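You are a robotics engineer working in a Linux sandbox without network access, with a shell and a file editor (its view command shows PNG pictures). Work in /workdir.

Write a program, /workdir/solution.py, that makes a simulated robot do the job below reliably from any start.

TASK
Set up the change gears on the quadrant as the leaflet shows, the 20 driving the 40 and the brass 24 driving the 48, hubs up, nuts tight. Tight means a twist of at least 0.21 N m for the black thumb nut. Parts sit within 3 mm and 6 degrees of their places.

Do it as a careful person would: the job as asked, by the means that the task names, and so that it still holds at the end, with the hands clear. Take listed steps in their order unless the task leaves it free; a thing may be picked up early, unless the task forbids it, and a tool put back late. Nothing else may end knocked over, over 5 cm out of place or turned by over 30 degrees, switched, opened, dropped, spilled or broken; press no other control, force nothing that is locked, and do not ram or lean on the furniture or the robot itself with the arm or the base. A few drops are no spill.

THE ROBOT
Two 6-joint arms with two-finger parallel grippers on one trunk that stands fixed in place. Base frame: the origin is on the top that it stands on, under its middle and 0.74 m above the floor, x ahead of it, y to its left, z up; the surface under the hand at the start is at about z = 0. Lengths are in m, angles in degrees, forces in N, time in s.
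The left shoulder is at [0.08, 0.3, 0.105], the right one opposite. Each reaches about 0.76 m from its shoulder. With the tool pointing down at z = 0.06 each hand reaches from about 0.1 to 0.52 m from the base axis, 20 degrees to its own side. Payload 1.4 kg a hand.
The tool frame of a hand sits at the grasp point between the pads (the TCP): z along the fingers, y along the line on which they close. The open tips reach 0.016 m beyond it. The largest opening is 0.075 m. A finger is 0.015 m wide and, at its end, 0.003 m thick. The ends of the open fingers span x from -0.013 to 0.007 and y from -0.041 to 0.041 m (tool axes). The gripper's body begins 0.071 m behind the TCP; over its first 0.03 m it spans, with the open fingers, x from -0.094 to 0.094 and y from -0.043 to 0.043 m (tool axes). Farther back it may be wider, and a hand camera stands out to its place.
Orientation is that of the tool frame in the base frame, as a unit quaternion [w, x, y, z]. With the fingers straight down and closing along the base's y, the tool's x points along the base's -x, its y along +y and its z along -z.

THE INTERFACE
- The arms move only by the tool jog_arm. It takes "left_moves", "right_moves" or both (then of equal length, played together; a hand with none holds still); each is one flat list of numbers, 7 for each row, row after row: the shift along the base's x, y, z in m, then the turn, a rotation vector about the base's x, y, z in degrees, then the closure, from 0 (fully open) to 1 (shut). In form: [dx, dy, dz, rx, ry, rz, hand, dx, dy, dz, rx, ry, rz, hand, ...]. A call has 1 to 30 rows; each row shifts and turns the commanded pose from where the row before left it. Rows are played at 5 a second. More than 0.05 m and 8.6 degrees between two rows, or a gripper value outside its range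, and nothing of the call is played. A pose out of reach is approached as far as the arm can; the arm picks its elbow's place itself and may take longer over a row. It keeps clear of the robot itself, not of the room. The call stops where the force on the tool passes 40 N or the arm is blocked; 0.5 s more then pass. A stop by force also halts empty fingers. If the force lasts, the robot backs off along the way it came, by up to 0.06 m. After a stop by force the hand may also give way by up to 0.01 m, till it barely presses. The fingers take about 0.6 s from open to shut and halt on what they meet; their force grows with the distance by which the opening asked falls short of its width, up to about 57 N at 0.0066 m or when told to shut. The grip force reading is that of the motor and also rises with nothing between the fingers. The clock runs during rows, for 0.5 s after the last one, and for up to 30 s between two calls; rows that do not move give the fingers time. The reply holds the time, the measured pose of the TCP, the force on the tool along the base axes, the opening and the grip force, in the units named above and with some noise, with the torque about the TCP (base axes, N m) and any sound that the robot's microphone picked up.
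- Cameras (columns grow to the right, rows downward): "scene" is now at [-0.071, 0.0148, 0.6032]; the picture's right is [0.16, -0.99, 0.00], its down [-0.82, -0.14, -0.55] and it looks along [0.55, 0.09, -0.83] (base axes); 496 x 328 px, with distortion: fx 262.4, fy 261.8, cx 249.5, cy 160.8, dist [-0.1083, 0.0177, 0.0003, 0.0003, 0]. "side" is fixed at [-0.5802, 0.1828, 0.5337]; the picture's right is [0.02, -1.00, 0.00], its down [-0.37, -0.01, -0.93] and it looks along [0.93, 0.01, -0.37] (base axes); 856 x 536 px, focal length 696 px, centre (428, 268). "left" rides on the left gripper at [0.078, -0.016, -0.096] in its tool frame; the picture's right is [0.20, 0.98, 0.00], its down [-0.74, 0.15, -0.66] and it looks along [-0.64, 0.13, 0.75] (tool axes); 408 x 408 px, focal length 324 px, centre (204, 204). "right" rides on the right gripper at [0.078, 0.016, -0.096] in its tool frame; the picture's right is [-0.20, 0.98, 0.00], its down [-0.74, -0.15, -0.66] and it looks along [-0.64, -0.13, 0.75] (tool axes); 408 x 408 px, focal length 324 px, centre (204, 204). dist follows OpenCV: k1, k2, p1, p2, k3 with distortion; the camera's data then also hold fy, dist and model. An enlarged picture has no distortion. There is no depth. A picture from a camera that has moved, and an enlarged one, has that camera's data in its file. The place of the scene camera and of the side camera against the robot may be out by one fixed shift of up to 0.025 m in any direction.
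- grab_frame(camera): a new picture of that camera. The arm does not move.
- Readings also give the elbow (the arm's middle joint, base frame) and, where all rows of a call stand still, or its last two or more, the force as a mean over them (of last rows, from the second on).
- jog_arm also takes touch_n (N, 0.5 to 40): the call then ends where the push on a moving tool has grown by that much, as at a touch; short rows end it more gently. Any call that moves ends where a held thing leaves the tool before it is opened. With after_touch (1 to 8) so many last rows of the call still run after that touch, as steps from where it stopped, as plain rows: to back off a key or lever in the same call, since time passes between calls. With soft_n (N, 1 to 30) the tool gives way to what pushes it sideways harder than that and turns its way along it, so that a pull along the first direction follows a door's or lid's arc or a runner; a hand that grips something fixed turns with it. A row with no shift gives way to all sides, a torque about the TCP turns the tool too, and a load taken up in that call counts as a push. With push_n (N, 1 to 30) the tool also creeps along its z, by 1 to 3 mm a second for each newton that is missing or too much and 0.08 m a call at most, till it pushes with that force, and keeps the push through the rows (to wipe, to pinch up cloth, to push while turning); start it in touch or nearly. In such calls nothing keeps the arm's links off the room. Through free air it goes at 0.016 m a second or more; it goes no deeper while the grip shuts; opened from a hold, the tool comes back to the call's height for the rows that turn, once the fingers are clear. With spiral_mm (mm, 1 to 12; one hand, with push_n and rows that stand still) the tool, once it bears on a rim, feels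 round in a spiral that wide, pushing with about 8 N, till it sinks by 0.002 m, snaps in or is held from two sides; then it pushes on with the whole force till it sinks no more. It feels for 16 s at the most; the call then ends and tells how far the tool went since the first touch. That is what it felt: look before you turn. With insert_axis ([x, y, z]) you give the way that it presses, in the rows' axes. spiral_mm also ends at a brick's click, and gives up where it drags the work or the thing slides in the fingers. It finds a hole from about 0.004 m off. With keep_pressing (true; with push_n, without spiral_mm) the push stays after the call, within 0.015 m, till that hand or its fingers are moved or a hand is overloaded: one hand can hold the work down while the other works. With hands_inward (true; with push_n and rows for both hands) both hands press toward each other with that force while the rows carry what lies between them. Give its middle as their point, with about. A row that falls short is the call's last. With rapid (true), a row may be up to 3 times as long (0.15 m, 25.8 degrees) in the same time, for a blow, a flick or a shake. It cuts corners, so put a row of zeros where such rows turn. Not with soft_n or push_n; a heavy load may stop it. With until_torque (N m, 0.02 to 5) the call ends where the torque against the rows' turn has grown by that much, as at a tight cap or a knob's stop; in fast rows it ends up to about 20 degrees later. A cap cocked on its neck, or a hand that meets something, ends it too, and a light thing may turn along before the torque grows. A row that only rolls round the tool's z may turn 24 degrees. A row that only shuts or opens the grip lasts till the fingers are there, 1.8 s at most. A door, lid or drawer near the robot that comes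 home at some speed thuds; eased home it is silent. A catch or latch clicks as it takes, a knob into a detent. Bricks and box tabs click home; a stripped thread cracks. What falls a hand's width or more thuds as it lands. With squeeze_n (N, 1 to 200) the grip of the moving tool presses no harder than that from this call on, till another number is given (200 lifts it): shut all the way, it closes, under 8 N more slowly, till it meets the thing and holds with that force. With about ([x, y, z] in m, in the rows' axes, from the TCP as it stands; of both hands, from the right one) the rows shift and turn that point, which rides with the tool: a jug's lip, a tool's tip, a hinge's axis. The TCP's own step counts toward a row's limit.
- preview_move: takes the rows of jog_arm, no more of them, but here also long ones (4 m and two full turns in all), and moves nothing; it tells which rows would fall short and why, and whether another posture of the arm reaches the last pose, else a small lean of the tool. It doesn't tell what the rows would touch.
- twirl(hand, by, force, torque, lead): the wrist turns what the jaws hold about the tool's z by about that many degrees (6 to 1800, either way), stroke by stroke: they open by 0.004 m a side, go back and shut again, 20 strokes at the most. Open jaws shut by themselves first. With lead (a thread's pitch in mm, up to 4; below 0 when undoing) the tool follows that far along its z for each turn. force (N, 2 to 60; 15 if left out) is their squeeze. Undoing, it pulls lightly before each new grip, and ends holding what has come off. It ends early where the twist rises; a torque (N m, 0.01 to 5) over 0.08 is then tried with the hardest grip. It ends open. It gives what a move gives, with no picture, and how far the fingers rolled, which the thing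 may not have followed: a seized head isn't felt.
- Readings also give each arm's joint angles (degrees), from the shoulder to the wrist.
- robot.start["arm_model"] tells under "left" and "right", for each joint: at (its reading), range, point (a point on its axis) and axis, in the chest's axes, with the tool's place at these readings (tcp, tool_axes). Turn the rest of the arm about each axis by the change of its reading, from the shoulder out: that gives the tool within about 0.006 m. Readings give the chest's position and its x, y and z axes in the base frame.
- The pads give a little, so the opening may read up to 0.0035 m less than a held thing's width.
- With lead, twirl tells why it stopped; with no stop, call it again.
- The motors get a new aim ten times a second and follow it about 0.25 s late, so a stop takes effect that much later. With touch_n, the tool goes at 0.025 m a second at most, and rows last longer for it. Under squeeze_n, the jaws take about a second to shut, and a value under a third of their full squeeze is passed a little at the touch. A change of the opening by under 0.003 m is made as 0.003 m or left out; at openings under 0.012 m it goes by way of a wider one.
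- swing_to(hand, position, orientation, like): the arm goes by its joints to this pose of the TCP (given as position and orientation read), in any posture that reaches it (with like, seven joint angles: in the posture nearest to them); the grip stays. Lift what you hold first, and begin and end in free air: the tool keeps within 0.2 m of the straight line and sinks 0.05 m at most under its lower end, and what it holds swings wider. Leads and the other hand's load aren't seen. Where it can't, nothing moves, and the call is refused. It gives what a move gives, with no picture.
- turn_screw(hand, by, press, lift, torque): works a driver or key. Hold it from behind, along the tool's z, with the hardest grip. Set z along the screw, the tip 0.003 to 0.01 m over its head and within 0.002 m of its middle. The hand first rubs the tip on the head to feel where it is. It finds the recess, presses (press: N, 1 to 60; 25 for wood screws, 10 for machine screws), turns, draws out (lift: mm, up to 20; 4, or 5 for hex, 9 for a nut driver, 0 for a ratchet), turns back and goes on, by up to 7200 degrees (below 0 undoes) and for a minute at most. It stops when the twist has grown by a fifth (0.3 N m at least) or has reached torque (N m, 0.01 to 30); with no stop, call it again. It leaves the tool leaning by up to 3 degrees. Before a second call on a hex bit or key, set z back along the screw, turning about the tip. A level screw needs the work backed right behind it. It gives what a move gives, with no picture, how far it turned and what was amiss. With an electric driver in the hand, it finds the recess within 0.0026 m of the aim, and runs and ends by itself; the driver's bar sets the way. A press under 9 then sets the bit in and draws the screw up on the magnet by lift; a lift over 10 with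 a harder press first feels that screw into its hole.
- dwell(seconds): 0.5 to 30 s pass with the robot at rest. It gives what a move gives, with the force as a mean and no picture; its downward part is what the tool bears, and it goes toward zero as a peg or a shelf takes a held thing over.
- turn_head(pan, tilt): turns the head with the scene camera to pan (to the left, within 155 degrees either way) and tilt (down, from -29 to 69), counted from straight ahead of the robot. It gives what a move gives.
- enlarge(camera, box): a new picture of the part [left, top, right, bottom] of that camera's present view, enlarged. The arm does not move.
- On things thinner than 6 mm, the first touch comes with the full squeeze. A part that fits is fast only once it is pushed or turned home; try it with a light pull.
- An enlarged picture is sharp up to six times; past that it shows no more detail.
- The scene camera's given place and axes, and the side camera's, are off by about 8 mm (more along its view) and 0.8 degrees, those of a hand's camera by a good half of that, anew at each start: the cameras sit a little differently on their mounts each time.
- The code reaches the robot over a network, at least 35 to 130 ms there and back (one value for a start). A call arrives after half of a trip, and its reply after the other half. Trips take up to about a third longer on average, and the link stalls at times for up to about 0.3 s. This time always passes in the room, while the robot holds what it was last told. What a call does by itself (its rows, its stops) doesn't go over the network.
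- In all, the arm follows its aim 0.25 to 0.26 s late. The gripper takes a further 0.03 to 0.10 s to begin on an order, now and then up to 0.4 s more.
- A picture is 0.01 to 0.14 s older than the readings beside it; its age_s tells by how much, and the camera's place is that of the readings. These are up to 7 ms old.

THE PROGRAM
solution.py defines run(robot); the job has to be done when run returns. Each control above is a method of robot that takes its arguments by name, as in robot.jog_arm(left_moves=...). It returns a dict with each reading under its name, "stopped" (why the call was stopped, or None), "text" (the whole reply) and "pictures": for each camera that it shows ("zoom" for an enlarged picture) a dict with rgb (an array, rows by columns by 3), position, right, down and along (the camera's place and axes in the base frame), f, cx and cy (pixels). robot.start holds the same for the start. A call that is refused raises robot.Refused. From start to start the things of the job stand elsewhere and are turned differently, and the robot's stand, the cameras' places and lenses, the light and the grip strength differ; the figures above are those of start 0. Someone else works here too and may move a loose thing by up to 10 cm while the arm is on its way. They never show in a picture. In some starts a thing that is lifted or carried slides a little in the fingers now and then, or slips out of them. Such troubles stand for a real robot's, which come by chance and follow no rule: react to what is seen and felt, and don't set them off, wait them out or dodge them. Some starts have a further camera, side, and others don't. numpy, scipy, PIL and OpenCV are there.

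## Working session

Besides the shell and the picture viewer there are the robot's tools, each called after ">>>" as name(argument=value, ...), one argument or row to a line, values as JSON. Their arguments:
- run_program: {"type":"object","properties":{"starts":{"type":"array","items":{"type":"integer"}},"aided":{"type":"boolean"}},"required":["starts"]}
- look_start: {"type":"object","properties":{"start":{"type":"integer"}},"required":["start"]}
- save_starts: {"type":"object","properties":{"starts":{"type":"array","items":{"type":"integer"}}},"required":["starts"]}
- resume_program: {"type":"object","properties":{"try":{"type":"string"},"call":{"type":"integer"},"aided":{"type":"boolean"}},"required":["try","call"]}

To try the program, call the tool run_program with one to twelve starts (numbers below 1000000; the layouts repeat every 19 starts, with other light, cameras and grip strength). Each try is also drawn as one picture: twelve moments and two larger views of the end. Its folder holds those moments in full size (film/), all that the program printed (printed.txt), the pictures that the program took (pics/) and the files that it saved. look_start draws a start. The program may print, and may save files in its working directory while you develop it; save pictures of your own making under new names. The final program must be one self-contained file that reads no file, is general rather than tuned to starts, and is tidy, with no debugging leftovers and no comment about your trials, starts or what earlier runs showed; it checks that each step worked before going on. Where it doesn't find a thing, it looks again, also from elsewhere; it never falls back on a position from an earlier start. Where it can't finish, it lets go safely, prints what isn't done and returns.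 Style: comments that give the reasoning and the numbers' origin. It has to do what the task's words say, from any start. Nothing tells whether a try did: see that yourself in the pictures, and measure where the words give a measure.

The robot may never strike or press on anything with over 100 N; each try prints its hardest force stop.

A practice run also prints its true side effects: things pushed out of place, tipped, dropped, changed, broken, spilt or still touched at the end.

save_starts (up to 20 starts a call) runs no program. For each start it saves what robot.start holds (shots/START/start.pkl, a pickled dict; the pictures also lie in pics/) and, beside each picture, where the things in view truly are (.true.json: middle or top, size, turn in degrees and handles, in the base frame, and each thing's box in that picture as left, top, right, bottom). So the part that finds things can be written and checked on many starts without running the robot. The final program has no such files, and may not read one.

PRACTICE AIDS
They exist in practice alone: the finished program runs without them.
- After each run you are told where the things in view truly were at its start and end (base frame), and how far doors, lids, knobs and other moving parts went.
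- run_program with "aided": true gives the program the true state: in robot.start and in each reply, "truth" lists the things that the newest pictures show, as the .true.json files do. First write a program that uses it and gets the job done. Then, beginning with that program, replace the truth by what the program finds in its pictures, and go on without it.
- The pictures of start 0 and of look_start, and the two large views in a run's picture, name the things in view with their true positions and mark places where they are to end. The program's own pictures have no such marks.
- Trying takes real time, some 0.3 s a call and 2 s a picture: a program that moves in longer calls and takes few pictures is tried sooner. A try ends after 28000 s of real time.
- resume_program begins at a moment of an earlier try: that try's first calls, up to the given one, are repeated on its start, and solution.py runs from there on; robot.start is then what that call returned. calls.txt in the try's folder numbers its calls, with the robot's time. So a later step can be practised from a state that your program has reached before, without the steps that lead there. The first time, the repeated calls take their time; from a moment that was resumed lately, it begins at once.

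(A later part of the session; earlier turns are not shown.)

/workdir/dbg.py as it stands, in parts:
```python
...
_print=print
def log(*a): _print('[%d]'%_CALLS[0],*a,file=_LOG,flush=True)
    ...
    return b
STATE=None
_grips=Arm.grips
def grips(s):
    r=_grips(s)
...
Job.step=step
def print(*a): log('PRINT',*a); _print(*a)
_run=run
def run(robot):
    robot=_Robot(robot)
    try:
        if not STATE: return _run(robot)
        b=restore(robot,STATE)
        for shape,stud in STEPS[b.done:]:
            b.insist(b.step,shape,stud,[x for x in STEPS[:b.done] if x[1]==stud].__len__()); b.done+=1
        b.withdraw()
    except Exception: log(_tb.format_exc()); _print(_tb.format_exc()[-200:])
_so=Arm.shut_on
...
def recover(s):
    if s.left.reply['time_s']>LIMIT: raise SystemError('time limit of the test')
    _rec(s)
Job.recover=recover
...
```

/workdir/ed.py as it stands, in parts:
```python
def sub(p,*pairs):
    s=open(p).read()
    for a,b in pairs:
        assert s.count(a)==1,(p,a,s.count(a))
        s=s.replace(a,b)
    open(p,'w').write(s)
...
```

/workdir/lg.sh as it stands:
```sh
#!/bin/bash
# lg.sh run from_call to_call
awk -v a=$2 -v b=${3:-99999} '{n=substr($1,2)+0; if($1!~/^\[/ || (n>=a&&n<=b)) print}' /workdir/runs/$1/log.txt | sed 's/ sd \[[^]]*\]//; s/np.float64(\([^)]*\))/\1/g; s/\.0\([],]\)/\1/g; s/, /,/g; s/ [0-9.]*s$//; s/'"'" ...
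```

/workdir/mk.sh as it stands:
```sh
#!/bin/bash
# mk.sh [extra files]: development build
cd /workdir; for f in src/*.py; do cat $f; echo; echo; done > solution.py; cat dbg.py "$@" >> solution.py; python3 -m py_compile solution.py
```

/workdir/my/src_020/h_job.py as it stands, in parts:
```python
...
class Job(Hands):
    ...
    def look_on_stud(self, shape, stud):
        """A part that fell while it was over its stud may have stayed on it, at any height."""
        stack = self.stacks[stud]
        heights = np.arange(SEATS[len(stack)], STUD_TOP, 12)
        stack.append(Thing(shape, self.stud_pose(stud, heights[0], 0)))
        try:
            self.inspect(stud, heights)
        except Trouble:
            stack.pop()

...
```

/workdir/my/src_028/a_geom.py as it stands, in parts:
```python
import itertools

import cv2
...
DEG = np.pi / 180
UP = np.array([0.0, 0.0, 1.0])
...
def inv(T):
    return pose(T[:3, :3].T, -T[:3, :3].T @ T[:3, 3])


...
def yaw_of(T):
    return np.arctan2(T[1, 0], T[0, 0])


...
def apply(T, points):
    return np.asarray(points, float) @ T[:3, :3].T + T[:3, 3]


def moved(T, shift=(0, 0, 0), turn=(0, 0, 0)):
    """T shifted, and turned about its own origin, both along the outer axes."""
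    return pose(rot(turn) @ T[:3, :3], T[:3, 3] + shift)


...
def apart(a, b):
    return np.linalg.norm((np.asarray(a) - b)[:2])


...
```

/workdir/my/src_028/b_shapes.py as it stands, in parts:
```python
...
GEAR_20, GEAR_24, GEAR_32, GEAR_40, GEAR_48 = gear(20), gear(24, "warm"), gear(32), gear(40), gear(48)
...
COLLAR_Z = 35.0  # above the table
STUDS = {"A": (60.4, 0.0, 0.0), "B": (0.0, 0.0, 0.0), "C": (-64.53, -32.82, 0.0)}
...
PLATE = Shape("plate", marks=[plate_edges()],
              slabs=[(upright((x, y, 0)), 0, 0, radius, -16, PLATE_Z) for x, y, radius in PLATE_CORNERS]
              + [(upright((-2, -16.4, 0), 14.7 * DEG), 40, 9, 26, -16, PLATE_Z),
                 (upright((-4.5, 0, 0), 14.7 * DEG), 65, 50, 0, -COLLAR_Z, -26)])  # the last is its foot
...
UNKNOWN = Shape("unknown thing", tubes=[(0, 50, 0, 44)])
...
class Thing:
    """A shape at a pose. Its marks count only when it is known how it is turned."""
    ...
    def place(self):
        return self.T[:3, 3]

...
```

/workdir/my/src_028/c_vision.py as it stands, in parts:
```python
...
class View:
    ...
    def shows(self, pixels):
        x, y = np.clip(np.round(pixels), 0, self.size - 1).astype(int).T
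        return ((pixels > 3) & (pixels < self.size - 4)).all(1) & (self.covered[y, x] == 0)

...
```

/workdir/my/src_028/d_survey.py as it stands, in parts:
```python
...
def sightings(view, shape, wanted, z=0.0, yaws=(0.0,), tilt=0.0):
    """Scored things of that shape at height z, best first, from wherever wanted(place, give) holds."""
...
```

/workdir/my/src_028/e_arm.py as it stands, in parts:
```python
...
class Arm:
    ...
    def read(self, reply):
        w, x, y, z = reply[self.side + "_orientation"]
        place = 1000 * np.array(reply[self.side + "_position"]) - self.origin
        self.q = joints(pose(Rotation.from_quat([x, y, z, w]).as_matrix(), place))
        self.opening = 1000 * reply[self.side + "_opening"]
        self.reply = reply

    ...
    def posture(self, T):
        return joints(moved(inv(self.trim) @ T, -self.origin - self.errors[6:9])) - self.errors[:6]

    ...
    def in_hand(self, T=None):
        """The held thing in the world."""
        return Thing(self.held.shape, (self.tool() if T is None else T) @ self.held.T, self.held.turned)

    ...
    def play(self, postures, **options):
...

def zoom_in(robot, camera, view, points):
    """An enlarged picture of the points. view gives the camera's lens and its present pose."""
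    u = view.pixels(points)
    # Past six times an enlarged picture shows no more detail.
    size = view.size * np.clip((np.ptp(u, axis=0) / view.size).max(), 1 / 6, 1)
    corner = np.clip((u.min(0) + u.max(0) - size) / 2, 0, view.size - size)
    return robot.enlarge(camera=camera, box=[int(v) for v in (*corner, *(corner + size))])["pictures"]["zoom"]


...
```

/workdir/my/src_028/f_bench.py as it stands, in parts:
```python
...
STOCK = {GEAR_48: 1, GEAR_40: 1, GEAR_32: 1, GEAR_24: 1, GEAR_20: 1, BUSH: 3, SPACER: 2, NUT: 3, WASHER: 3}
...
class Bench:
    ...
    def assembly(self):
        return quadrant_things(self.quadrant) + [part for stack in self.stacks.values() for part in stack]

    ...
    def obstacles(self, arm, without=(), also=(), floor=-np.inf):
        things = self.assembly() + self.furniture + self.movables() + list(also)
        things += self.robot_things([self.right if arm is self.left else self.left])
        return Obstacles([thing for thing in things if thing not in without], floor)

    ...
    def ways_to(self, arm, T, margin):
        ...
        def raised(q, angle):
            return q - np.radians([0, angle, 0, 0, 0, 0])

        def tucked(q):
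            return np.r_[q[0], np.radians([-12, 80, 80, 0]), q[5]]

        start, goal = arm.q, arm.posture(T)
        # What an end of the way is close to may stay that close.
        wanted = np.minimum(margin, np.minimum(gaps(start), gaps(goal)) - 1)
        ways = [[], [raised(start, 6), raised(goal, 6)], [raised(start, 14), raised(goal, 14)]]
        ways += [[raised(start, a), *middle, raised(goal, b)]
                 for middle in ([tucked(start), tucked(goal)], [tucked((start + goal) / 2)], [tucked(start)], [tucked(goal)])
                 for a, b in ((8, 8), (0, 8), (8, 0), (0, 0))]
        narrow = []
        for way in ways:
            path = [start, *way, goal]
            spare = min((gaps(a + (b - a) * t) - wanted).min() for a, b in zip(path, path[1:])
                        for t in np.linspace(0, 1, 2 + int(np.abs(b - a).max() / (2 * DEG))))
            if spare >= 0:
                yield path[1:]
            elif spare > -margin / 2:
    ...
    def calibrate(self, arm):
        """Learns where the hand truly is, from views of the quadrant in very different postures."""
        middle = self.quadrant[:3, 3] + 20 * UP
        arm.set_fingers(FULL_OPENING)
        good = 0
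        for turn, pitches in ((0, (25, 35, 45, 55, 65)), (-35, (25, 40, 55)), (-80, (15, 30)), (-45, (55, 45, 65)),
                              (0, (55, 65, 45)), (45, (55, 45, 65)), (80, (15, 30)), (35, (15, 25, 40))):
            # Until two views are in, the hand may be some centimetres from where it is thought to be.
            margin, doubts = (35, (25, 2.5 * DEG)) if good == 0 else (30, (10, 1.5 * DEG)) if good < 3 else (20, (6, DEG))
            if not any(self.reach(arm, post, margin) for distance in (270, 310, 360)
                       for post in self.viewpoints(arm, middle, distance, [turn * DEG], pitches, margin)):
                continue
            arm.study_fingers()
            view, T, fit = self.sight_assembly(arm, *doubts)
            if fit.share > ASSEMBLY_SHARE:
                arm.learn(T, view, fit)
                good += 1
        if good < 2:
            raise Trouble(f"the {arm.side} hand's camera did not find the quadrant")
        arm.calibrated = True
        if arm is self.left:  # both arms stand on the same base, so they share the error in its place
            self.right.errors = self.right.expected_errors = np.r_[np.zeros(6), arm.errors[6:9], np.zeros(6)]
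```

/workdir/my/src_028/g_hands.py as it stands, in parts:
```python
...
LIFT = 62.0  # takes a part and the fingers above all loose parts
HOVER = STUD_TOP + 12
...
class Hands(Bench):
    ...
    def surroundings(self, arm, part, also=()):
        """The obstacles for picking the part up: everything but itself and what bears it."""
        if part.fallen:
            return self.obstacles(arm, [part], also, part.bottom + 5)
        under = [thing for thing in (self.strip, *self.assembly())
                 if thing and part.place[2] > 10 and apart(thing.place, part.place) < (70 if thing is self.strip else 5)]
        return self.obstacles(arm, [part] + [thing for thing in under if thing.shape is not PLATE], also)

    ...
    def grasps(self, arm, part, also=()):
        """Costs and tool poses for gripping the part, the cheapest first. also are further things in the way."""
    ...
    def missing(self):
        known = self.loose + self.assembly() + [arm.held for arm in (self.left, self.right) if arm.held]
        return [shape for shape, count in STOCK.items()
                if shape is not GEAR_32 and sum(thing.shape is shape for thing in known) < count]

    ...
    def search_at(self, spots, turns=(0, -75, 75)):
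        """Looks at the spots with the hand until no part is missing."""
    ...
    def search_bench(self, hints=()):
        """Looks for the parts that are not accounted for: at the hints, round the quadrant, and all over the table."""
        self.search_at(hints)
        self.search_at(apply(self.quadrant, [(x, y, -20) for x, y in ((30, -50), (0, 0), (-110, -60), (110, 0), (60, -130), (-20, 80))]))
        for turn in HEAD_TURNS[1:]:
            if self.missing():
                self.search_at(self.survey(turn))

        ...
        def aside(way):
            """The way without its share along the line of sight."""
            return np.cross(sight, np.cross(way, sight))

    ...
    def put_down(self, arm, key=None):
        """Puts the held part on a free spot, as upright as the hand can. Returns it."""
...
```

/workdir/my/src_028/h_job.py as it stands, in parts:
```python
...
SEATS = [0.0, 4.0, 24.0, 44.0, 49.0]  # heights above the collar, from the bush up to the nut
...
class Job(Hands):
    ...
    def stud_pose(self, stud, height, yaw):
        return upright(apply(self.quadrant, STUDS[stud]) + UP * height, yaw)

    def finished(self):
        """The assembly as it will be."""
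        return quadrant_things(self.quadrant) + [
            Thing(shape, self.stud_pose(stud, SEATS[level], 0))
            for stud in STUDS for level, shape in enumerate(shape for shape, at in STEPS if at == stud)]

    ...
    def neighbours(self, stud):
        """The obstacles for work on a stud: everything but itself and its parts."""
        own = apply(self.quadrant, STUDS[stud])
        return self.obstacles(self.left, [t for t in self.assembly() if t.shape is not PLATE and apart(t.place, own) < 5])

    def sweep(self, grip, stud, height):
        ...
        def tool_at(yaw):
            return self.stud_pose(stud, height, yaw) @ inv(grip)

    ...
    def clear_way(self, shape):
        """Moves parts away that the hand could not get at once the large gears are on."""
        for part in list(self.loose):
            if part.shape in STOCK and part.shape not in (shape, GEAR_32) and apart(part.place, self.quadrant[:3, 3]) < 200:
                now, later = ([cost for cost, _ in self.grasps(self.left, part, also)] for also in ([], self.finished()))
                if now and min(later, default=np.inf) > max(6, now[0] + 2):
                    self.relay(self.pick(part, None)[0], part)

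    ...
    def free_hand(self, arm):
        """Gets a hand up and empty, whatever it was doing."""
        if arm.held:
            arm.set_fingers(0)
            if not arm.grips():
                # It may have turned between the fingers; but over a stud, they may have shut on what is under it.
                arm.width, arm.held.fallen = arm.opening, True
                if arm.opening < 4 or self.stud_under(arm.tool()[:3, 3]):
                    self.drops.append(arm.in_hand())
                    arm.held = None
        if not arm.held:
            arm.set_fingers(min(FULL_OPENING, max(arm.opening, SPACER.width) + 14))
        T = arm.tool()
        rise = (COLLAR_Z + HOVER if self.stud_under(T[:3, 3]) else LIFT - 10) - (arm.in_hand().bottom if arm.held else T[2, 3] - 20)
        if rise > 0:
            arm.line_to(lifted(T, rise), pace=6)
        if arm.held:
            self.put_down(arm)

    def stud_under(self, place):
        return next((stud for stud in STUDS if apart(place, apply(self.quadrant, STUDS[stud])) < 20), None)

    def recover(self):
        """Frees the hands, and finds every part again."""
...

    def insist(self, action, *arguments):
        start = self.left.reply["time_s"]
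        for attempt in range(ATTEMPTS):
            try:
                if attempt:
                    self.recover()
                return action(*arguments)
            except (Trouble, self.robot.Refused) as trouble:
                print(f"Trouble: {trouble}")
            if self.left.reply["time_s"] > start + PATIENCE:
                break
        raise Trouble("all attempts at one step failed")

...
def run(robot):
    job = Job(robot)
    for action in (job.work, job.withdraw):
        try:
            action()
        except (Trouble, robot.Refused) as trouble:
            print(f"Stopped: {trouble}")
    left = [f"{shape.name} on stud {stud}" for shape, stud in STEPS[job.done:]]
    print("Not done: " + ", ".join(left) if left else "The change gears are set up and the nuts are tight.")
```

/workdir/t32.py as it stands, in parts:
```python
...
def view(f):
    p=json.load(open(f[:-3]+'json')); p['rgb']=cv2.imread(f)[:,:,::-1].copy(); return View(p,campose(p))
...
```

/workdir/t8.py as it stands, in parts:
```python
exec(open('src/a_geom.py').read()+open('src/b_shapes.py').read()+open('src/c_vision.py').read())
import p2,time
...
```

```bash
cd /workdir; cat src/d_survey.py; awk 'length>120{print FILENAME":"FNR": "length}' src/*.py | wc -l; python3 -m pyflakes --version; python3 -m pycodestyle --version; python3 -m black --version
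```

```text
# ---------------------------------------------------------------------------
# Finding things on the table by their outline against the cloth
# ---------------------------------------------------------------------------

def quadrant_things(T):
    return [Thing(PLATE, T, True)] + [Thing(STUD, T @ upright(place)) for place in STUDS.values()]


def stitch(whole, tiles, zoom):
    """One large picture from enlarged tiles, which all share the axes of the whole one."""
    f, centre = whole["f"] * zoom, np.array([whole["cx"], whole["cy"]]) * zoom
    size = tuple(int(side * zoom) for side in whole["rgb"].shape[1::-1])
    rgb = np.zeros((size[1], size[0], 3), np.uint8)
    for tile in (whole, *tiles):
        scale = f / tile["f"]
        x, y = centre - 0.5 - scale * (np.array([tile["cx"], tile["cy"]]) - 0.5)
        cv2.warpAffine(tile["rgb"], np.array([[scale, 0, x], [0, scale, y]]), size, rgb,
                       cv2.INTER_LINEAR, cv2.BORDER_TRANSPARENT)
    return dict(whole, rgb=rgb, f=f, cx=centre[0], cy=centre[1])


def from_above(view, image, z=0.0, step=4.0):
    """The image laid onto the level z, and the points that its pixels stand for."""
    x, y = np.meshgrid(np.arange(-200, 1000, step), np.arange(-700, 900, step), indexing="ij")
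    points = np.dstack([x, y, z + 0 * x])
    return cv2.remap(image, view.pixels(points).astype(np.float32), None, cv2.INTER_NEAREST), points


def largest_patch(mask):
    labels, count = ndimage.label(mask)
    return labels == 1 + np.bincount(labels.ravel(), minlength=count + 2)[1:].argmax()


def find_quadrant(view):
    """The plate is the only large olive patch that lies within the cloth."""
    cloth, points = from_above(view, view.material("cloth"), COLLAR_Z)
    olive = from_above(view, view.material("olive"), COLLAR_Z)[0]
    olive = largest_patch(ndimage.binary_opening(olive & ndimage.binary_fill_holes(cloth), iterations=2))
    if olive.sum() < 100:
        return None
    # The plate's middle is 15 mm from the middle stud, in a direction that is not known yet.
    T = upright(points[olive].mean(0))
    T = locate(view, quadrant_things(T), T, np.array([20, 20, 3, 0.01, 0.01, 0.05]), np.arange(0, 360, 5) * DEG).T
    for _ in range(2):
        fit = locate(view, quadrant_things(T), T, np.array([12, 12, 18, 0.014, 0.014, 0.05]))
        T = fit.T
    return fit


def find_leaflet(view):
    """The leaflet's lower edge has bright paper behind it, and cloth before it and past both ends."""
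    cloth, points = from_above(view, view.material("cloth").astype(np.float32))
    light = from_above(view, view.rgb[..., 1].astype(np.float32))[0]
    paper = (1 - cloth) * (light > 1.15 * np.median(light[cloth > 0]))
    x, y = np.mgrid[-240:241:4, -240:241:4]
    best = (0.0, None)
    for yaw in np.arange(-90, 90, 1.5) * DEG:
        behind, along = x * np.cos(yaw) + y * np.sin(yaw), np.abs(y * np.cos(yaw) - x * np.sin(yaw))
        within = along < LEAFLET_WIDTH / 2
        bands = [(paper, within & (behind > 0) & (behind < 16)), (cloth, within & (behind < 0) & (behind > -12)),
                 (cloth, ~within & (along < LEAFLET_WIDTH / 2 + 24) & (behind > 0) & (behind < 12))]
        score = sum(cv2.filter2D(image, -1, np.float32(band / band.sum())) for image, band in bands) / 3
        if score.max() > best[0]:
            best = (score.max(), upright(points.reshape(-1, 3)[score.argmax()], yaw))
    return [Thing(LEAFLET, best[1])] if best[0] > 0.7 else []


def find_table(view):
    """The corners of the cloth's outline."""
    cloth, points = from_above(view, view.material("cloth"))
    cloth = points[largest_patch(ndimage.binary_opening(cloth, iterations=3))]
    return cv2.approxPolyDP(cv2.convexHull(cloth[:, :2].astype(np.float32)), 8, True)[:, 0]


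def outline_scores(view, thing, reach):
    """Slides the thing's outline over the picture, by up to reach pixels either way.

    The score is 1 where its material fills the outline and a 4 mm band round it has none.
    """
    name = thing.shape.colour
    if name not in view.cache:
        view.cache[name] = (view.material(name) - np.float32(0.5)) * (view.covered == 0)
    hulls = thing.hulls()
    u = view.pixels(np.vstack(hulls))
    band = int(np.ceil(4 / view.mm_per_pixel(thing.place)))
    corner = np.floor(u.min(0)).astype(int) - band - 1
    size = np.ceil(u.max(0)).astype(int) + band + 2 - corner
    if size.max() > view.size.max():
        return np.zeros((2 * reach + 1,) * 2)
    inside = view.paint(np.zeros(size[::-1], np.uint8), hulls, corner)
    ring = cv2.dilate(inside, cv2.getStructuringElement(cv2.MORPH_ELLIPSE, (2 * band + 1,) * 2)) - inside
    window = cv2.warpAffine(view.cache[name], np.c_[np.eye(2), reach - corner], tuple(size + 2 * reach),
                            flags=cv2.INTER_NEAREST)
    return cv2.matchTemplate(window, np.float32(inside / inside.sum() - ring / ring.sum()), cv2.TM_CCORR)


def match_outline(view, thing, reach):
    """The best places for the thing within reach pixels, with their scores."""
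    score, middle = outline_scores(view, thing, reach), thing.middle
    peaks = score >= ndimage.maximum_filter(score, 3 * int(np.ceil(4 / view.mm_per_pixel(middle))))
    found = []
    for y, x in np.argwhere(peaks & (score > 0.25)):
        shift = view.ground(view.pixels(middle) + (x - reach, y - reach), middle[2]) - middle
        found.append((float(score[y, x]), Thing(thing.shape, moved(thing.T, shift))))
    return sorted(found, key=lambda pair: -pair[0])[:4]


def sightings(view, shape, wanted, z=0.0, yaws=(0.0,), tilt=0.0):
    """Scored things of that shape at height z, best first, from wherever wanted(place, give) holds."""
    # Over a step of 7 degrees the outline changes little.
    step = int(0.12 * view.f)
    mask = view.material(shape.colour) * (view.covered == 0)
    rest = Thing(shape, resting(shape, (0, tilt, 0)))
    found = []
    for x, y in itertools.product(*[range(step // 2, side, step) for side in view.size]):
        place = view.ground((x, y), z + rest.middle[2]) * [1, 1, 0] + UP * z
        near = mask[max(y - step, 0):y + step, max(x - step, 0):x + step]
        if near.sum() < 30 or not wanted(place, 2 * step * view.mm_per_pixel(place)):
            continue
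        for yaw in yaws:
            for _, thing in match_outline(view, Thing(shape, upright(place, yaw) @ rest.T), step // 2 + 2):
                found += match_outline(view, thing, step // 6)[:1]
    return sorted([pair for pair in found if wanted(pair[1].place, 0)], key=lambda pair: -pair[0])


def fallen_sightings(view, shape, wanted, z=0.0):
    """Like sightings(). Only a bush's outline changes much when it falls over."""
    lying = sightings(view, shape, wanted, z, np.arange(0, 360, 20) * DEG, 95 * DEG) if shape is BUSH else []
    return sorted(sightings(view, shape, wanted, z) + lying, key=lambda pair: -pair[0])


def sightings_on_gears(view, shape, wanted, things):
    """On the face of a large steel gear, a washer or a nut only shows by its edges."""
    found = []
    for gear in (thing for thing in things if thing.shape in (GEAR_32, GEAR_40, GEAR_48)):
        for place in apply(gear.T, circle(33, TEETH_TOP)[::12, :3]):
            if wanted(place, 10) and view.shows(view.pixels(place[None])).all():
                fit = locate_part(view, Thing(shape, upright(place)), (5, 5, 3, 0.02, 0.02, 0.02), things)
                part = Thing(shape, fit.T)
                strength = edge_strength(view, distinct_edges(view, part, things))
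                if apart(part.place, gear.place) > 24:
                    found.append((np.nansum(strength) / (np.isfinite(strength).sum() + 10), part))
    return sorted(found, key=lambda pair: -pair[0])[:2]


def find_strip(view, wanted):
    """The washers hide part of its wood, so it scores less than other things."""
    found = sightings(view, STRIP, wanted, yaws=np.arange(0, 180, 10) * DEG)
    if not found or found[0][0] < 0.4:
        return None
    turned = [Thing(STRIP, moved(found[0][1].T, turn=UP * angle * DEG)) for angle in range(-6, 7, 2)]
    return max((pair for strip in turned for pair in match_outline(view, strip, 12)), key=lambda pair: pair[0])[1]


def shade_fits(view, thing):
    """Nuts and washers are alike in size and hue, but a washer is lighter than the cloth and a nut is not."""
    if thing.shape not in (NUT, WASHER):
        return True
    inside = view.paint(np.zeros_like(view.covered), thing.hulls())
    around = cv2.dilate(inside, np.ones((25, 25))) & view.material("cloth")
    light = around.any() and np.median(view.rgb[inside > 0]) > 1.2 * np.median(view.rgb[around > 0])
    return light == (thing.shape is WASHER)


def distinct_edges(view, thing, others=()):
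    """The thing's edge points, 1.5 mm apart as seen: rings that are seen edge on would else count many times."""
    edges = visible_edges([thing], view.eye, others)
    cells = np.round(view.pixels(edges[:, :3]) * view.mm_per_pixel(thing.place) / SPACING)
    return edges[np.unique(cells, axis=0, return_index=True)[1]]


def tumbled_guesses(wide, view, shape, middle):
    """The likeliest poses of a part that is about on the line of sight to middle, any way round.

    They are judged by the outline in the wide view, and by the edges in the enlarged view.
    """
    # Shifts are tried in ten steps of 0.9 mm either way.
    slide, reach = slider(view, view.mm_per_pixel(middle) / 0.9, 10), round(9 / wide.mm_per_pixel(middle))
    # 400 axes on a spiral lie about 10 degrees apart.
    z, a = np.linspace(1, -1, 400), np.arange(400) * 137.5 * DEG
    axes = np.c_[np.sqrt(1 - z * z) * np.cos(a), np.sqrt(1 - z * z) * np.sin(a), z]
    trials = []
    for axis in axes[np.abs(z) > 0.7 if shape.teeth else z > -0.1 if shape in REVERSIBLE else z > -2]:
        rest = Thing(shape, resting(shape, turn_onto(UP, axis)))
        things = [Thing(shape, moved(rest.T, view.ground(view.pixels(middle), level + rest.middle[2]) - rest.middle))
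                  for level in range(0, 71, 10)]
        edges = place_edges(inv(things[0].T), distinct_edges(view, things[0]))
        for thing in things:
            score = slide(place_edges(thing.T, edges)) + cv2.resize(outline_scores(wide, thing, reach), (21, 21)) / 2
            y, x = np.unravel_index(score.argmax(), score.shape)
            step = 0.9 * wide.mm_per_pixel(thing.middle) / wide.mm_per_pixel(middle)
            trials.append((score[y, x], moved(thing.T, view.T[:3, :2] @ (x - 10, y - 10) * step)))
    guesses = []
    for _, T in sorted(trials, key=lambda pair: -pair[0]):
        if len(guesses) < 5 and all(T[:3, 2] @ G[:3, 2] < np.cos(18 * DEG) or abs(T[2, 3] - G[2, 3]) > 16 for G in guesses):
            guesses.append(T)
    return guesses


def locate_tumbled(wide, view, rough, others, guesses=()):
    """The fit of a part that may lie any way round and at any height near the rough one, or None."""
    shape, best = rough.shape, (0.0, None)
    overturned = [] if shape in REVERSIBLE else [rough.T @ pose(rot([np.pi, 0, 0]), UP * shape.height)]
    for T in [*guesses, rough.T, *overturned, *tumbled_guesses(wide, view, shape, rough.middle)]:
        # Range and tilt mimic each other, so the search is made once with each of them held back.
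        fits = [locate_part(view, Thing(shape, T), sigma, others)
                for sigma in ((4, 4, 4, 0.08, 0.08, 0.08), (8, 8, 8, 0.025, 0.025, 0.025))]
        fit = max(fits, key=lambda fit: fit.share)
        part = Thing(shape, fit.seeming, bool(shape.teeth))
        strength = edge_strength(view, distinct_edges(view, part, others))
        count = np.isfinite(strength).sum()
        # Clutter rates up to about 0.68. Among the poses that rate higher, the one that explains most edges wins.
        rating = np.nansum(strength) / (count + 10) + outline_scores(wide, part, 3).max() / 4
        if rating > 0.68 and fit.share > 0.3 and part.bottom > -12 and count > len(distinct_edges(view, part)) / 2:
            best = max(best, ((rating - 0.5) * count, fit), key=lambda pair: pair[0])
    return best[1]
20
python3.13: No module named pyflakes
python3.13: No module named pycodestyle
python3.13: No module named black
```

```bash
cd /workdir; W=170 ./lg.sh 028_start219 666 9999 | grep -v ' v[0-9]' | grep -v ' key '| grep -v take_stock | grep -E '=====|PRINT|measure_fallen|survey|relay|put_down|free_hand \(' | cut -c1-130 | head -70
```

```text
[666] ===== spacer A t 1332.3
[722] PRINT Trouble: the right arm stopped in row 14 (right hand): the held thing left the tool; the commanded pose is now the mea
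[722] free_hand (left,[100.9,572.8,224.8],None,75.0)
[723] free_hand (right,[298.2,-213.6,81.8],spacer,13.6)
[747] survey -> ((12,57),[])
[747] ===== spacer A t 1448.1
[763] measure_fallen -> (True,spacer,[299,-209,10],tilt,0,bottom,0,False,true,[])
[772] relay (right,spacer)
[792] put_down -> ([250.1,138.7,0],63,tilt,0,np.False_)
[811] PRINT Trouble: the left arm stopped in row 10 (left hand): the held thing left the tool; the commanded pose is now the measu
[811] free_hand (left,[252.2,138.1,67.5],spacer,0.0)
[814] free_hand (right,[294.1,-267.7,248.8],None,43.4)
[839] survey -> ((12,57),[])
[839] ===== spacer A t 1645.0
[852] measure_fallen -> (True,spacer,[264,137,10],tilt,0,bottom,0,False,true,[])
[889] ===== 24-tooth gear B t 1752.5
[939] ===== 48-tooth gear C t 1830.2
[1000] ===== washer A t 1928.2
[1040] ===== washer B t 1996.5
[1078] ===== washer C t 2067.4
[1121] ===== nut A t 2139.9
[1244] ===== nut B t 2423.7
[1371] ===== nut C t 2713.0
[1512] free_hand (left,[332.5,165.8,123.3],None,74.89999999999999)
[1517] free_hand (right,[293.1,-268.5,249.4],None,57.3)
```

```bash
cd /workdir; awk 'length>120{print FILENAME":"FNR":"$0}' src/*.py; cat > unused.py <<'E'
import ast,glob,re
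src=''.join(open(f).read()+'\n' for f in sorted(glob.glob('src/*.py'))); tree=ast.parse(src)
for fn in ast.walk(tree):
    if isinstance(fn,ast.FunctionDef):
        st={n.id for n in ast.walk(fn) if isinstance(n,ast.Name) and isinstance(n.ctx,ast.Store)}|{a.arg for a in fn.args.args}
        ld={n.id for n in ast.walk(fn) if isinstance(n,ast.Name) and isinstance(n.ctx,ast.Load)}
        if st-ld-{'_','self'}: print('unused in',fn.name,st-ld-{'_'})
        if len(re.findall(r'\b'+fn.name+r'\b',src))<2: print('never called',fn.name)
for n in tree.body:
    if isinstance(n,ast.Assign):
        for m in ast.walk(n):
            if isinstance(m,ast.Name) and isinstance(m.ctx,ast.Store) and len(re.findall(r'\b'+m.id+r'\b',src))<2: print('const',m.id)
for a in {n.attr for n in ast.walk(tree) if isinstance(n,ast.Attribute) and isinstance(n.ctx,ast.Store)}-{n.attr for n in ast.walk(tree) if isinstance(n,ast.Attribute) and isinstance(n.ctx,ast.Load)}: print('attr',a)
E
python3 unused.py
```

```text
src/b_shapes.py:99:            tubes=[(4.2, 8.25, 0, 6.8), (4.2, 13.8, 6.8, 17), (5.2, 13.2, 17, 18)], width=28, grip_z=6.5, waist=(28, 12))
src/d_survey.py:195:        if len(guesses) < 5 and all(T[:3, 2] @ G[:3, 2] < np.cos(18 * DEG) or abs(T[2, 3] - G[2, 3]) > 16 for G in guesses):
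src/e_arm.py:26:        axes = np.array([[0.2028 * sign, 0.9792, 0], [-0.7386, 0.1527 * sign, -0.6566], [-0.6429, 0.1335 * sign, 0.7542]])
src/e_arm.py:90:        self.sights.append((None if own else self.q, known, inv(view.T) @ fit.T, np.linalg.cholesky(np.linalg.inv(doubt)).T))
src/f_bench.py:82:                 for middle in ([tucked(start), tucked(goal)], [tucked((start + goal) / 2)], [tucked(start)], [tucked(goal)])
src/f_bench.py:120:        whole, *tiles = [self.robot.enlarge(camera="scene", box=[int(v) for v in box])["pictures"]["zoom"] for box in boxes]
src/f_bench.py:211:            margin, doubts = (35, (25, 2.5 * DEG)) if good == 0 else (30, (10, 1.5 * DEG)) if good < 3 else (20, (6, DEG))
src/g_hands.py:71:        return sum(cost for miss, cost in misses if np.linalg.norm(miss[:3]) < 25 and np.linalg.norm(miss[3:]) < 18 * DEG)
src/g_hands.py:91:                 if thing and part.place[2] > 10 and apart(thing.place, part.place) < (70 if thing is self.strip else 5)]
src/g_hands.py:178:        self.search_at(apply(self.quadrant, [(x, y, -20) for x, y in ((30, -50), (0, 0), (-110, -60), (110, 0), (60, -130), (-20, 80))]))
src/g_hands.py:206:        found = sightings(wide, part.shape, lambda place, give: np.linalg.norm(aside(place - part.place)) < 18 + give, part.place[2])
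src/h_job.py:45:        return self.obstacles(self.left, [t for t in self.assembly() if t.shape is not PLATE and apart(t.place, own) < 5])
src/h_job.py:232:            beside = [moved(T, np.cross(T[:3, 1], UP) * x + T[:3, 1] * y) for x in (0, -40, 40) for y in (-110, -80, 80, 110)]
src/h_job.py:317:        arm.play([arm.posture(self.stud_pose(stud, z, yaw) @ inv(grip)) for z, yaw in zip(heights[1:], yaws[1:])], **options)
src/h_job.py:361:            arm.play([arm.posture(tool_at(a)) for a in np.linspace(now, yaw, 2 + int(abs(yaw - now) / 0.26))[1:]], rapid=True)
src/h_job.py:404:            if part.shape in STOCK and part.shape not in (shape, GEAR_32) and apart(part.place, self.quadrant[:3, 3]) < 200:
src/h_job.py:405:                now, later = ([cost for cost, _ in self.grasps(self.left, part, also)] for also in ([], self.finished()))
src/h_job.py:443:        rise = (COLLAR_Z + HOVER if self.stud_under(T[:3, 3]) else LIFT - 10) - (arm.in_hand().bottom if arm.held else T[2, 3] - 20)
src/h_job.py:465:                self.stacks[stud].append(Thing(shape, self.stud_pose(stud, SEATS[len(self.stacks[stud])], yaw_of(drop.T))))
src/h_job.py:466:        self.search_bench([np.r_[drop.place[:2], 20] for drop in self.drops[-1:] if drop.shape in self.missing()] + hints)
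never called run
```

```bash
cd /workdir; cat > p4.py <<'E'
from ed import *
sub('src/a_geom.py',('import itertools\n','''"""Sets up the change gears on the quadrant, as the leaflet shows.

The head's camera finds the quadrant and the loose parts. The arms' readings are off by several
degrees, so the camera on the hand measures each part just before it is gripped, again when it is
in the fingers, and the stud just before the part goes on. All of that is done by fitting the
things' known edges to enlarged pictures. The left hand does the assembling; the right one only
passes over what lies on its side. After each step the stud is inspected. If a step has not
worked, the hands are freed, missing parts are searched for, and the step is tried afresh.
"""

import itertools
'''))
sub('src/b_shapes.py',('''(5.2, 13.2, 17, 18)], width=28, grip_z=6.5''','''(5.2, 13.2, 17, 18)],
            width=28, grip_z=6.5'''))
sub('src/d_survey.py',('''        if len(guesses) < 5 and all(T[:3, 2] @ G[:3, 2] < np.cos(18 * DEG) or abs(T[2, 3] - G[2, 3]) > 16 for G in guesses):
''','''        if len(guesses) < 5 and all(T[:3, 2] @ G[:3, 2] < np.cos(18 * DEG) or abs(T[2, 3] - G[2, 3]) > 16
                                    for G in guesses):
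'''))
sub('src/e_arm.py',('''        axes = np.array([[0.2028 * sign, 0.9792, 0], [-0.7386, 0.1527 * sign, -0.6566], [-0.6429, 0.1335 * sign, 0.7542]])
''','''        # The camera's right, down and along in the tool's frame. The two hands are mirror images.
        axes = np.array([[0.2028 * sign, 0.9792, 0], [-0.7386, 0.1527 * sign, -0.6566],
                         [-0.6429, 0.1335 * sign, 0.7542]])
'''),('''        self.sights.append((None if own else self.q, known, inv(view.T) @ fit.T, np.linalg.cholesky(np.linalg.inv(doubt)).T))
''','''        sureness = np.linalg.cholesky(np.linalg.inv(doubt)).T
        self.sights.append((None if own else self.q, known, inv(view.T) @ fit.T, sureness))
'''))
sub('src/f_bench.py',('''        ways += [[raised(start, a), *middle, raised(goal, b)]
                 for middle in ([tucked(start), tucked(goal)], [tucked((start + goal) / 2)], [tucked(start)], [tucked(goal)])
''','''        ways += [[raised(start, a), *map(tucked, middle), raised(goal, b)]
                 for middle in ([start, goal], [(start + goal) / 2], [start], [goal])
'''),('''        whole, *tiles = [self.robot.enlarge(camera="scene", box=[int(v) for v in box])["pictures"]["zoom"] for box in boxes]
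''','''        whole, *tiles = [enlarged(self.robot, "scene", box) for box in boxes]
'''),('''            # Until two views are in, the hand may be some centimetres from where it is thought to be.
            margin, doubts = (35, (25, 2.5 * DEG)) if good == 0 else (30, (10, 1.5 * DEG)) if good < 3 else (20, (6, DEG))
''','''            # Until the first views are in, the hand may be some centimetres from where it is thought to be.
            margin, *doubts = (35, 25, 2.5 * DEG) if good == 0 else (30, 10, 1.5 * DEG) if good < 3 else (20, 6, DEG)
'''))
sub('src/e_arm.py',('''def zoom_in(robot, camera, view, points):''','''def enlarged(robot, camera, box):
    return robot.enlarge(camera=camera, box=[int(v) for v in box])["pictures"]["zoom"]


def zoom_in(robot, camera, view, points):'''),('''    return robot.enlarge(camera=camera, box=[int(v) for v in (*corner, *(corner + size))])["pictures"]["zoom"]
''','''    return enlarged(robot, camera, (*corner, *(corner + size)))
'''))
sub('src/g_hands.py',('''        return sum(cost for miss, cost in misses if np.linalg.norm(miss[:3]) < 25 and np.linalg.norm(miss[3:]) < 18 * DEG)
''','''        return sum(cost for miss, cost in misses
                   if np.linalg.norm(miss[:3]) < 25 and np.linalg.norm(miss[3:]) < 18 * DEG)
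'''),('''        under = [thing for thing in (self.strip, *self.assembly())
                 if thing and part.place[2] > 10 and apart(thing.place, part.place) < (70 if thing is self.strip else 5)]
''','''        under = [thing for thing in (self.strip, *self.assembly()) if thing and part.place[2] > 10
                 and apart(thing.place, part.place) < (70 if thing is self.strip else 5)]
'''),('''        self.search_at(apply(self.quadrant, [(x, y, -20) for x, y in ((30, -50), (0, 0), (-110, -60), (110, 0), (60, -130), (-20, 80))]))
''','''        beside = ((30, -50), (0, 0), (-110, -60), (110, 0), (60, -130), (-20, 80))  # first what it hides from the head
        self.search_at(apply(self.quadrant, [(x, y, -20) for x, y in beside]))
'''),('''        found = sightings(wide, part.shape, lambda place, give: np.linalg.norm(aside(place - part.place)) < 18 + give, part.place[2])
''','''        found = sightings(wide, part.shape, lambda place, give: np.linalg.norm(aside(place - part.place)) < 18 + give,
                          part.place[2])
'''))
sub('src/h_job.py',('''        own = apply(self.quadrant, STUDS[stud])
        return self.obstacles(self.left, [t for t in self.assembly() if t.shape is not PLATE and apart(t.place, own) < 5])
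''','''        own = [thing for thing in self.assembly() if thing.shape is not PLATE and self.stud_under(thing.place) == stud]
        return self.obstacles(self.left, own)
'''),('''    def finished(self):''','''    def stud_under(self, place):
        return next((stud for stud in STUDS if apart(place, apply(self.quadrant, STUDS[stud])) < 20), None)

    def finished(self):'''),('''            self.put_down(arm)

    def stud_under(self, place):
        return next((stud for stud in STUDS if apart(place, apply(self.quadrant, STUDS[stud])) < 20), None)
''','''            self.put_down(arm)
'''),('''            beside = [moved(T, np.cross(T[:3, 1], UP) * x + T[:3, 1] * y) for x in (0, -40, 40) for y in (-110, -80, 80, 110)]
''','''            beside = [moved(T, np.cross(T[:3, 1], UP) * x + T[:3, 1] * y)
                      for x in (0, -40, 40) for y in (-110, -80, 80, 110)]
'''),('''        arm.play([arm.posture(self.stud_pose(stud, z, yaw) @ inv(grip)) for z, yaw in zip(heights[1:], yaws[1:])], **options)
''','''        postures = [arm.posture(self.stud_pose(stud, z, yaw) @ inv(grip)) for z, yaw in zip(heights, yaws)]
        arm.play(postures[1:], **options)
'''),('''            arm.play([arm.posture(tool_at(a)) for a in np.linspace(now, yaw, 2 + int(abs(yaw - now) / 0.26))[1:]], rapid=True)
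''','''            swing = np.linspace(now, yaw, 2 + int(abs(yaw - now) / (15 * DEG)))[1:]
            arm.play([arm.posture(tool_at(a)) for a in swing], rapid=True)
'''),('''        for part in list(self.loose):
            if part.shape in STOCK and part.shape not in (shape, GEAR_32) and apart(part.place, self.quadrant[:3, 3]) < 200:
                now, later = ([cost for cost, _ in self.grasps(self.left, part, also)] for also in ([], self.finished()))
''','''        for part in [part for part in self.loose if part.shape not in (shape, GEAR_32, UNKNOWN)]:
            if apart(part.place, self.quadrant[:3, 3]) < 200:
                now, later = ([cost for cost, _ in self.grasps(self.left, part, also)]
                              for also in ([], self.finished()))
'''),('''        rise = (COLLAR_Z + HOVER if self.stud_under(T[:3, 3]) else LIFT - 10) - (arm.in_hand().bottom if arm.held else T[2, 3] - 20)
''','''        lowest = arm.in_hand().bottom if arm.held else T[2, 3] - 20
        rise = (COLLAR_Z + HOVER if self.stud_under(T[:3, 3]) else LIFT - 10) - lowest
'''),('''                self.stacks[stud].append(Thing(shape, self.stud_pose(stud, SEATS[len(self.stacks[stud])], yaw_of(drop.T))))
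        self.search_bench([np.r_[drop.place[:2], 20] for drop in self.drops[-1:] if drop.shape in self.missing()] + hints)
''','''                stack = self.stacks[stud]
                stack.append(Thing(shape, self.stud_pose(stud, SEATS[len(stack)], yaw_of(drop.T))))
        last = [np.r_[drop.place[:2], 20] for drop in self.drops[-1:] if drop.shape in self.missing()]
        self.search_bench(last + hints)
'''),('''    def insist(self, action, *arguments):
''','''    def insist(self, action, *arguments):
        """Tries the action until it works. A refused call, or a fit that breaks down, is a trouble like any other."""
'''),('''            except (Trouble, self.robot.Refused) as trouble:
''','''            except Exception as trouble:
'''),('''        except (Trouble, robot.Refused) as trouble:
''','''        except Exception as trouble:  # whatever has ended the work, the hands still have to let go
'''))
sub('dbg.py',("raise SystemError('time limit of the test')\n    _rec","raise _Limit('time limit of the test')\n    _rec"),("raise SystemError('time limit of the test')\n        _sa","raise _Limit('time limit of the test')\n        _sa"),("    except Exception: log(_tb","    except BaseException: log(_tb"),("STATE=None\n","STATE=None\nclass _Limit(BaseException): pass\n"),
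("def print(*a): log('PRINT',*a); _print(*a)","""import sys as _sys
def print(*a):
    log('PRINT',*a); _print(*a); e=_sys.exc_info()[1]
    if e is not None and not isinstance(e,Trouble): log(_tb.format_exc())"""))
E
python3 p4.py; awk 'length>120{print FILENAME":"FNR":"$0}' src/*.py; python3 unused.py; ./mk.sh; sed -n '2p;9p;15p' my/firsts.txt | ./fk.sh 0.015 4; grep -l Traceback /tmp/fake/*_4/log.txt
```

```text
never called run
Trouble: neither hand can get at the washer
Trouble: no washer was found
FAILED all attempts at one step failed
020_start143 done 11 t 3944 calls 1855 relays 4 right 1 drags 0 limits 0 drops 3 troubles 19
  File "<string>", line 2266, in recover
  File "<string>", line 1542, in search_bench
  File "<string>", line 2460, in search_at
_Limit: time limit of the test
Trouble: neither hand can get at the washer
Trouble: no washer was found
FAILED all attempts at one step failed
022_start154 done 11 t 3972 calls 1830 relays 4 right 1 drags 1 limits 0 drops 3 troubles 19
```

```bash
cd /workdir; for d in /tmp/fake/*_0.015_4; do echo $d; grep -E 'LANDED|PRINT' $d/log.txt | cut -c1-110 | head -8; done; cat fk.sh
```

```text
/tmp/fake/020_start136_41_0.015_4
[230] LANDED spacer [243.0, 199.0, 10.0] 0
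[230] PRINT Trouble: the left arm the held thing left the tool
[539] LANDED washer [335.0, 36.0, 2.0] 0
[539] PRINT Trouble: the left arm the held thing left the tool
[568] LANDED washer [494.0, 248.0, 2.0] 0
[568] PRINT Trouble: the left arm the held thing left the tool
[578] PRINT Trouble: neither hand can get at the washer
[752] PRINT Trouble: no washer was found
/tmp/fake/020_start143_40_0.015_4
[215] LANDED spacer [347.0, -79.0, 10.0] 0
[215] PRINT Trouble: the left arm the held thing left the tool
[523] LANDED washer [308.0, -84.0, 2.0] 0
[523] PRINT Trouble: the left arm the held thing left the tool
[553] LANDED washer [498.0, 222.0, 2.0] 0
[553] PRINT Trouble: the left arm the held thing left the tool
[563] PRINT Trouble: neither hand can get at the washer
[733] PRINT Trouble: no washer was found
/tmp/fake/022_start154_41_0.015_4
[225] LANDED spacer [61.0, -105.0, 10.0] 0
[225] PRINT Trouble: the left arm the held thing left the tool
[541] LANDED washer [211.0, -16.0, 2.0] 0
[541] PRINT Trouble: the left arm the held thing left the tool
[570] LANDED washer [468.0, 230.0, 2.0] 0
[570] PRINT Trouble: the left arm the held thing left the tool
[580] PRINT Trouble: neither hand can get at the washer
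[750] PRINT Trouble: no washer was found
#!/bin/bash
# fk.sh slip seed < list : offline logic checks, two at a time
xargs -P2 -L1 sh -c 'python3 /workdir/fake.py $0 $1 '"$1 $2"' 2>&1 | grep -v "held thing left" | uniq | tail -4'
```

```bash
cd /workdir; rm -rf my/src_029; cp -r src my/src_029; ./mk.sh; tail -3 solution.py
```

```text
        _sa(s,[spot],*a)
Job.search_at=search_at
LIMIT=4000
```

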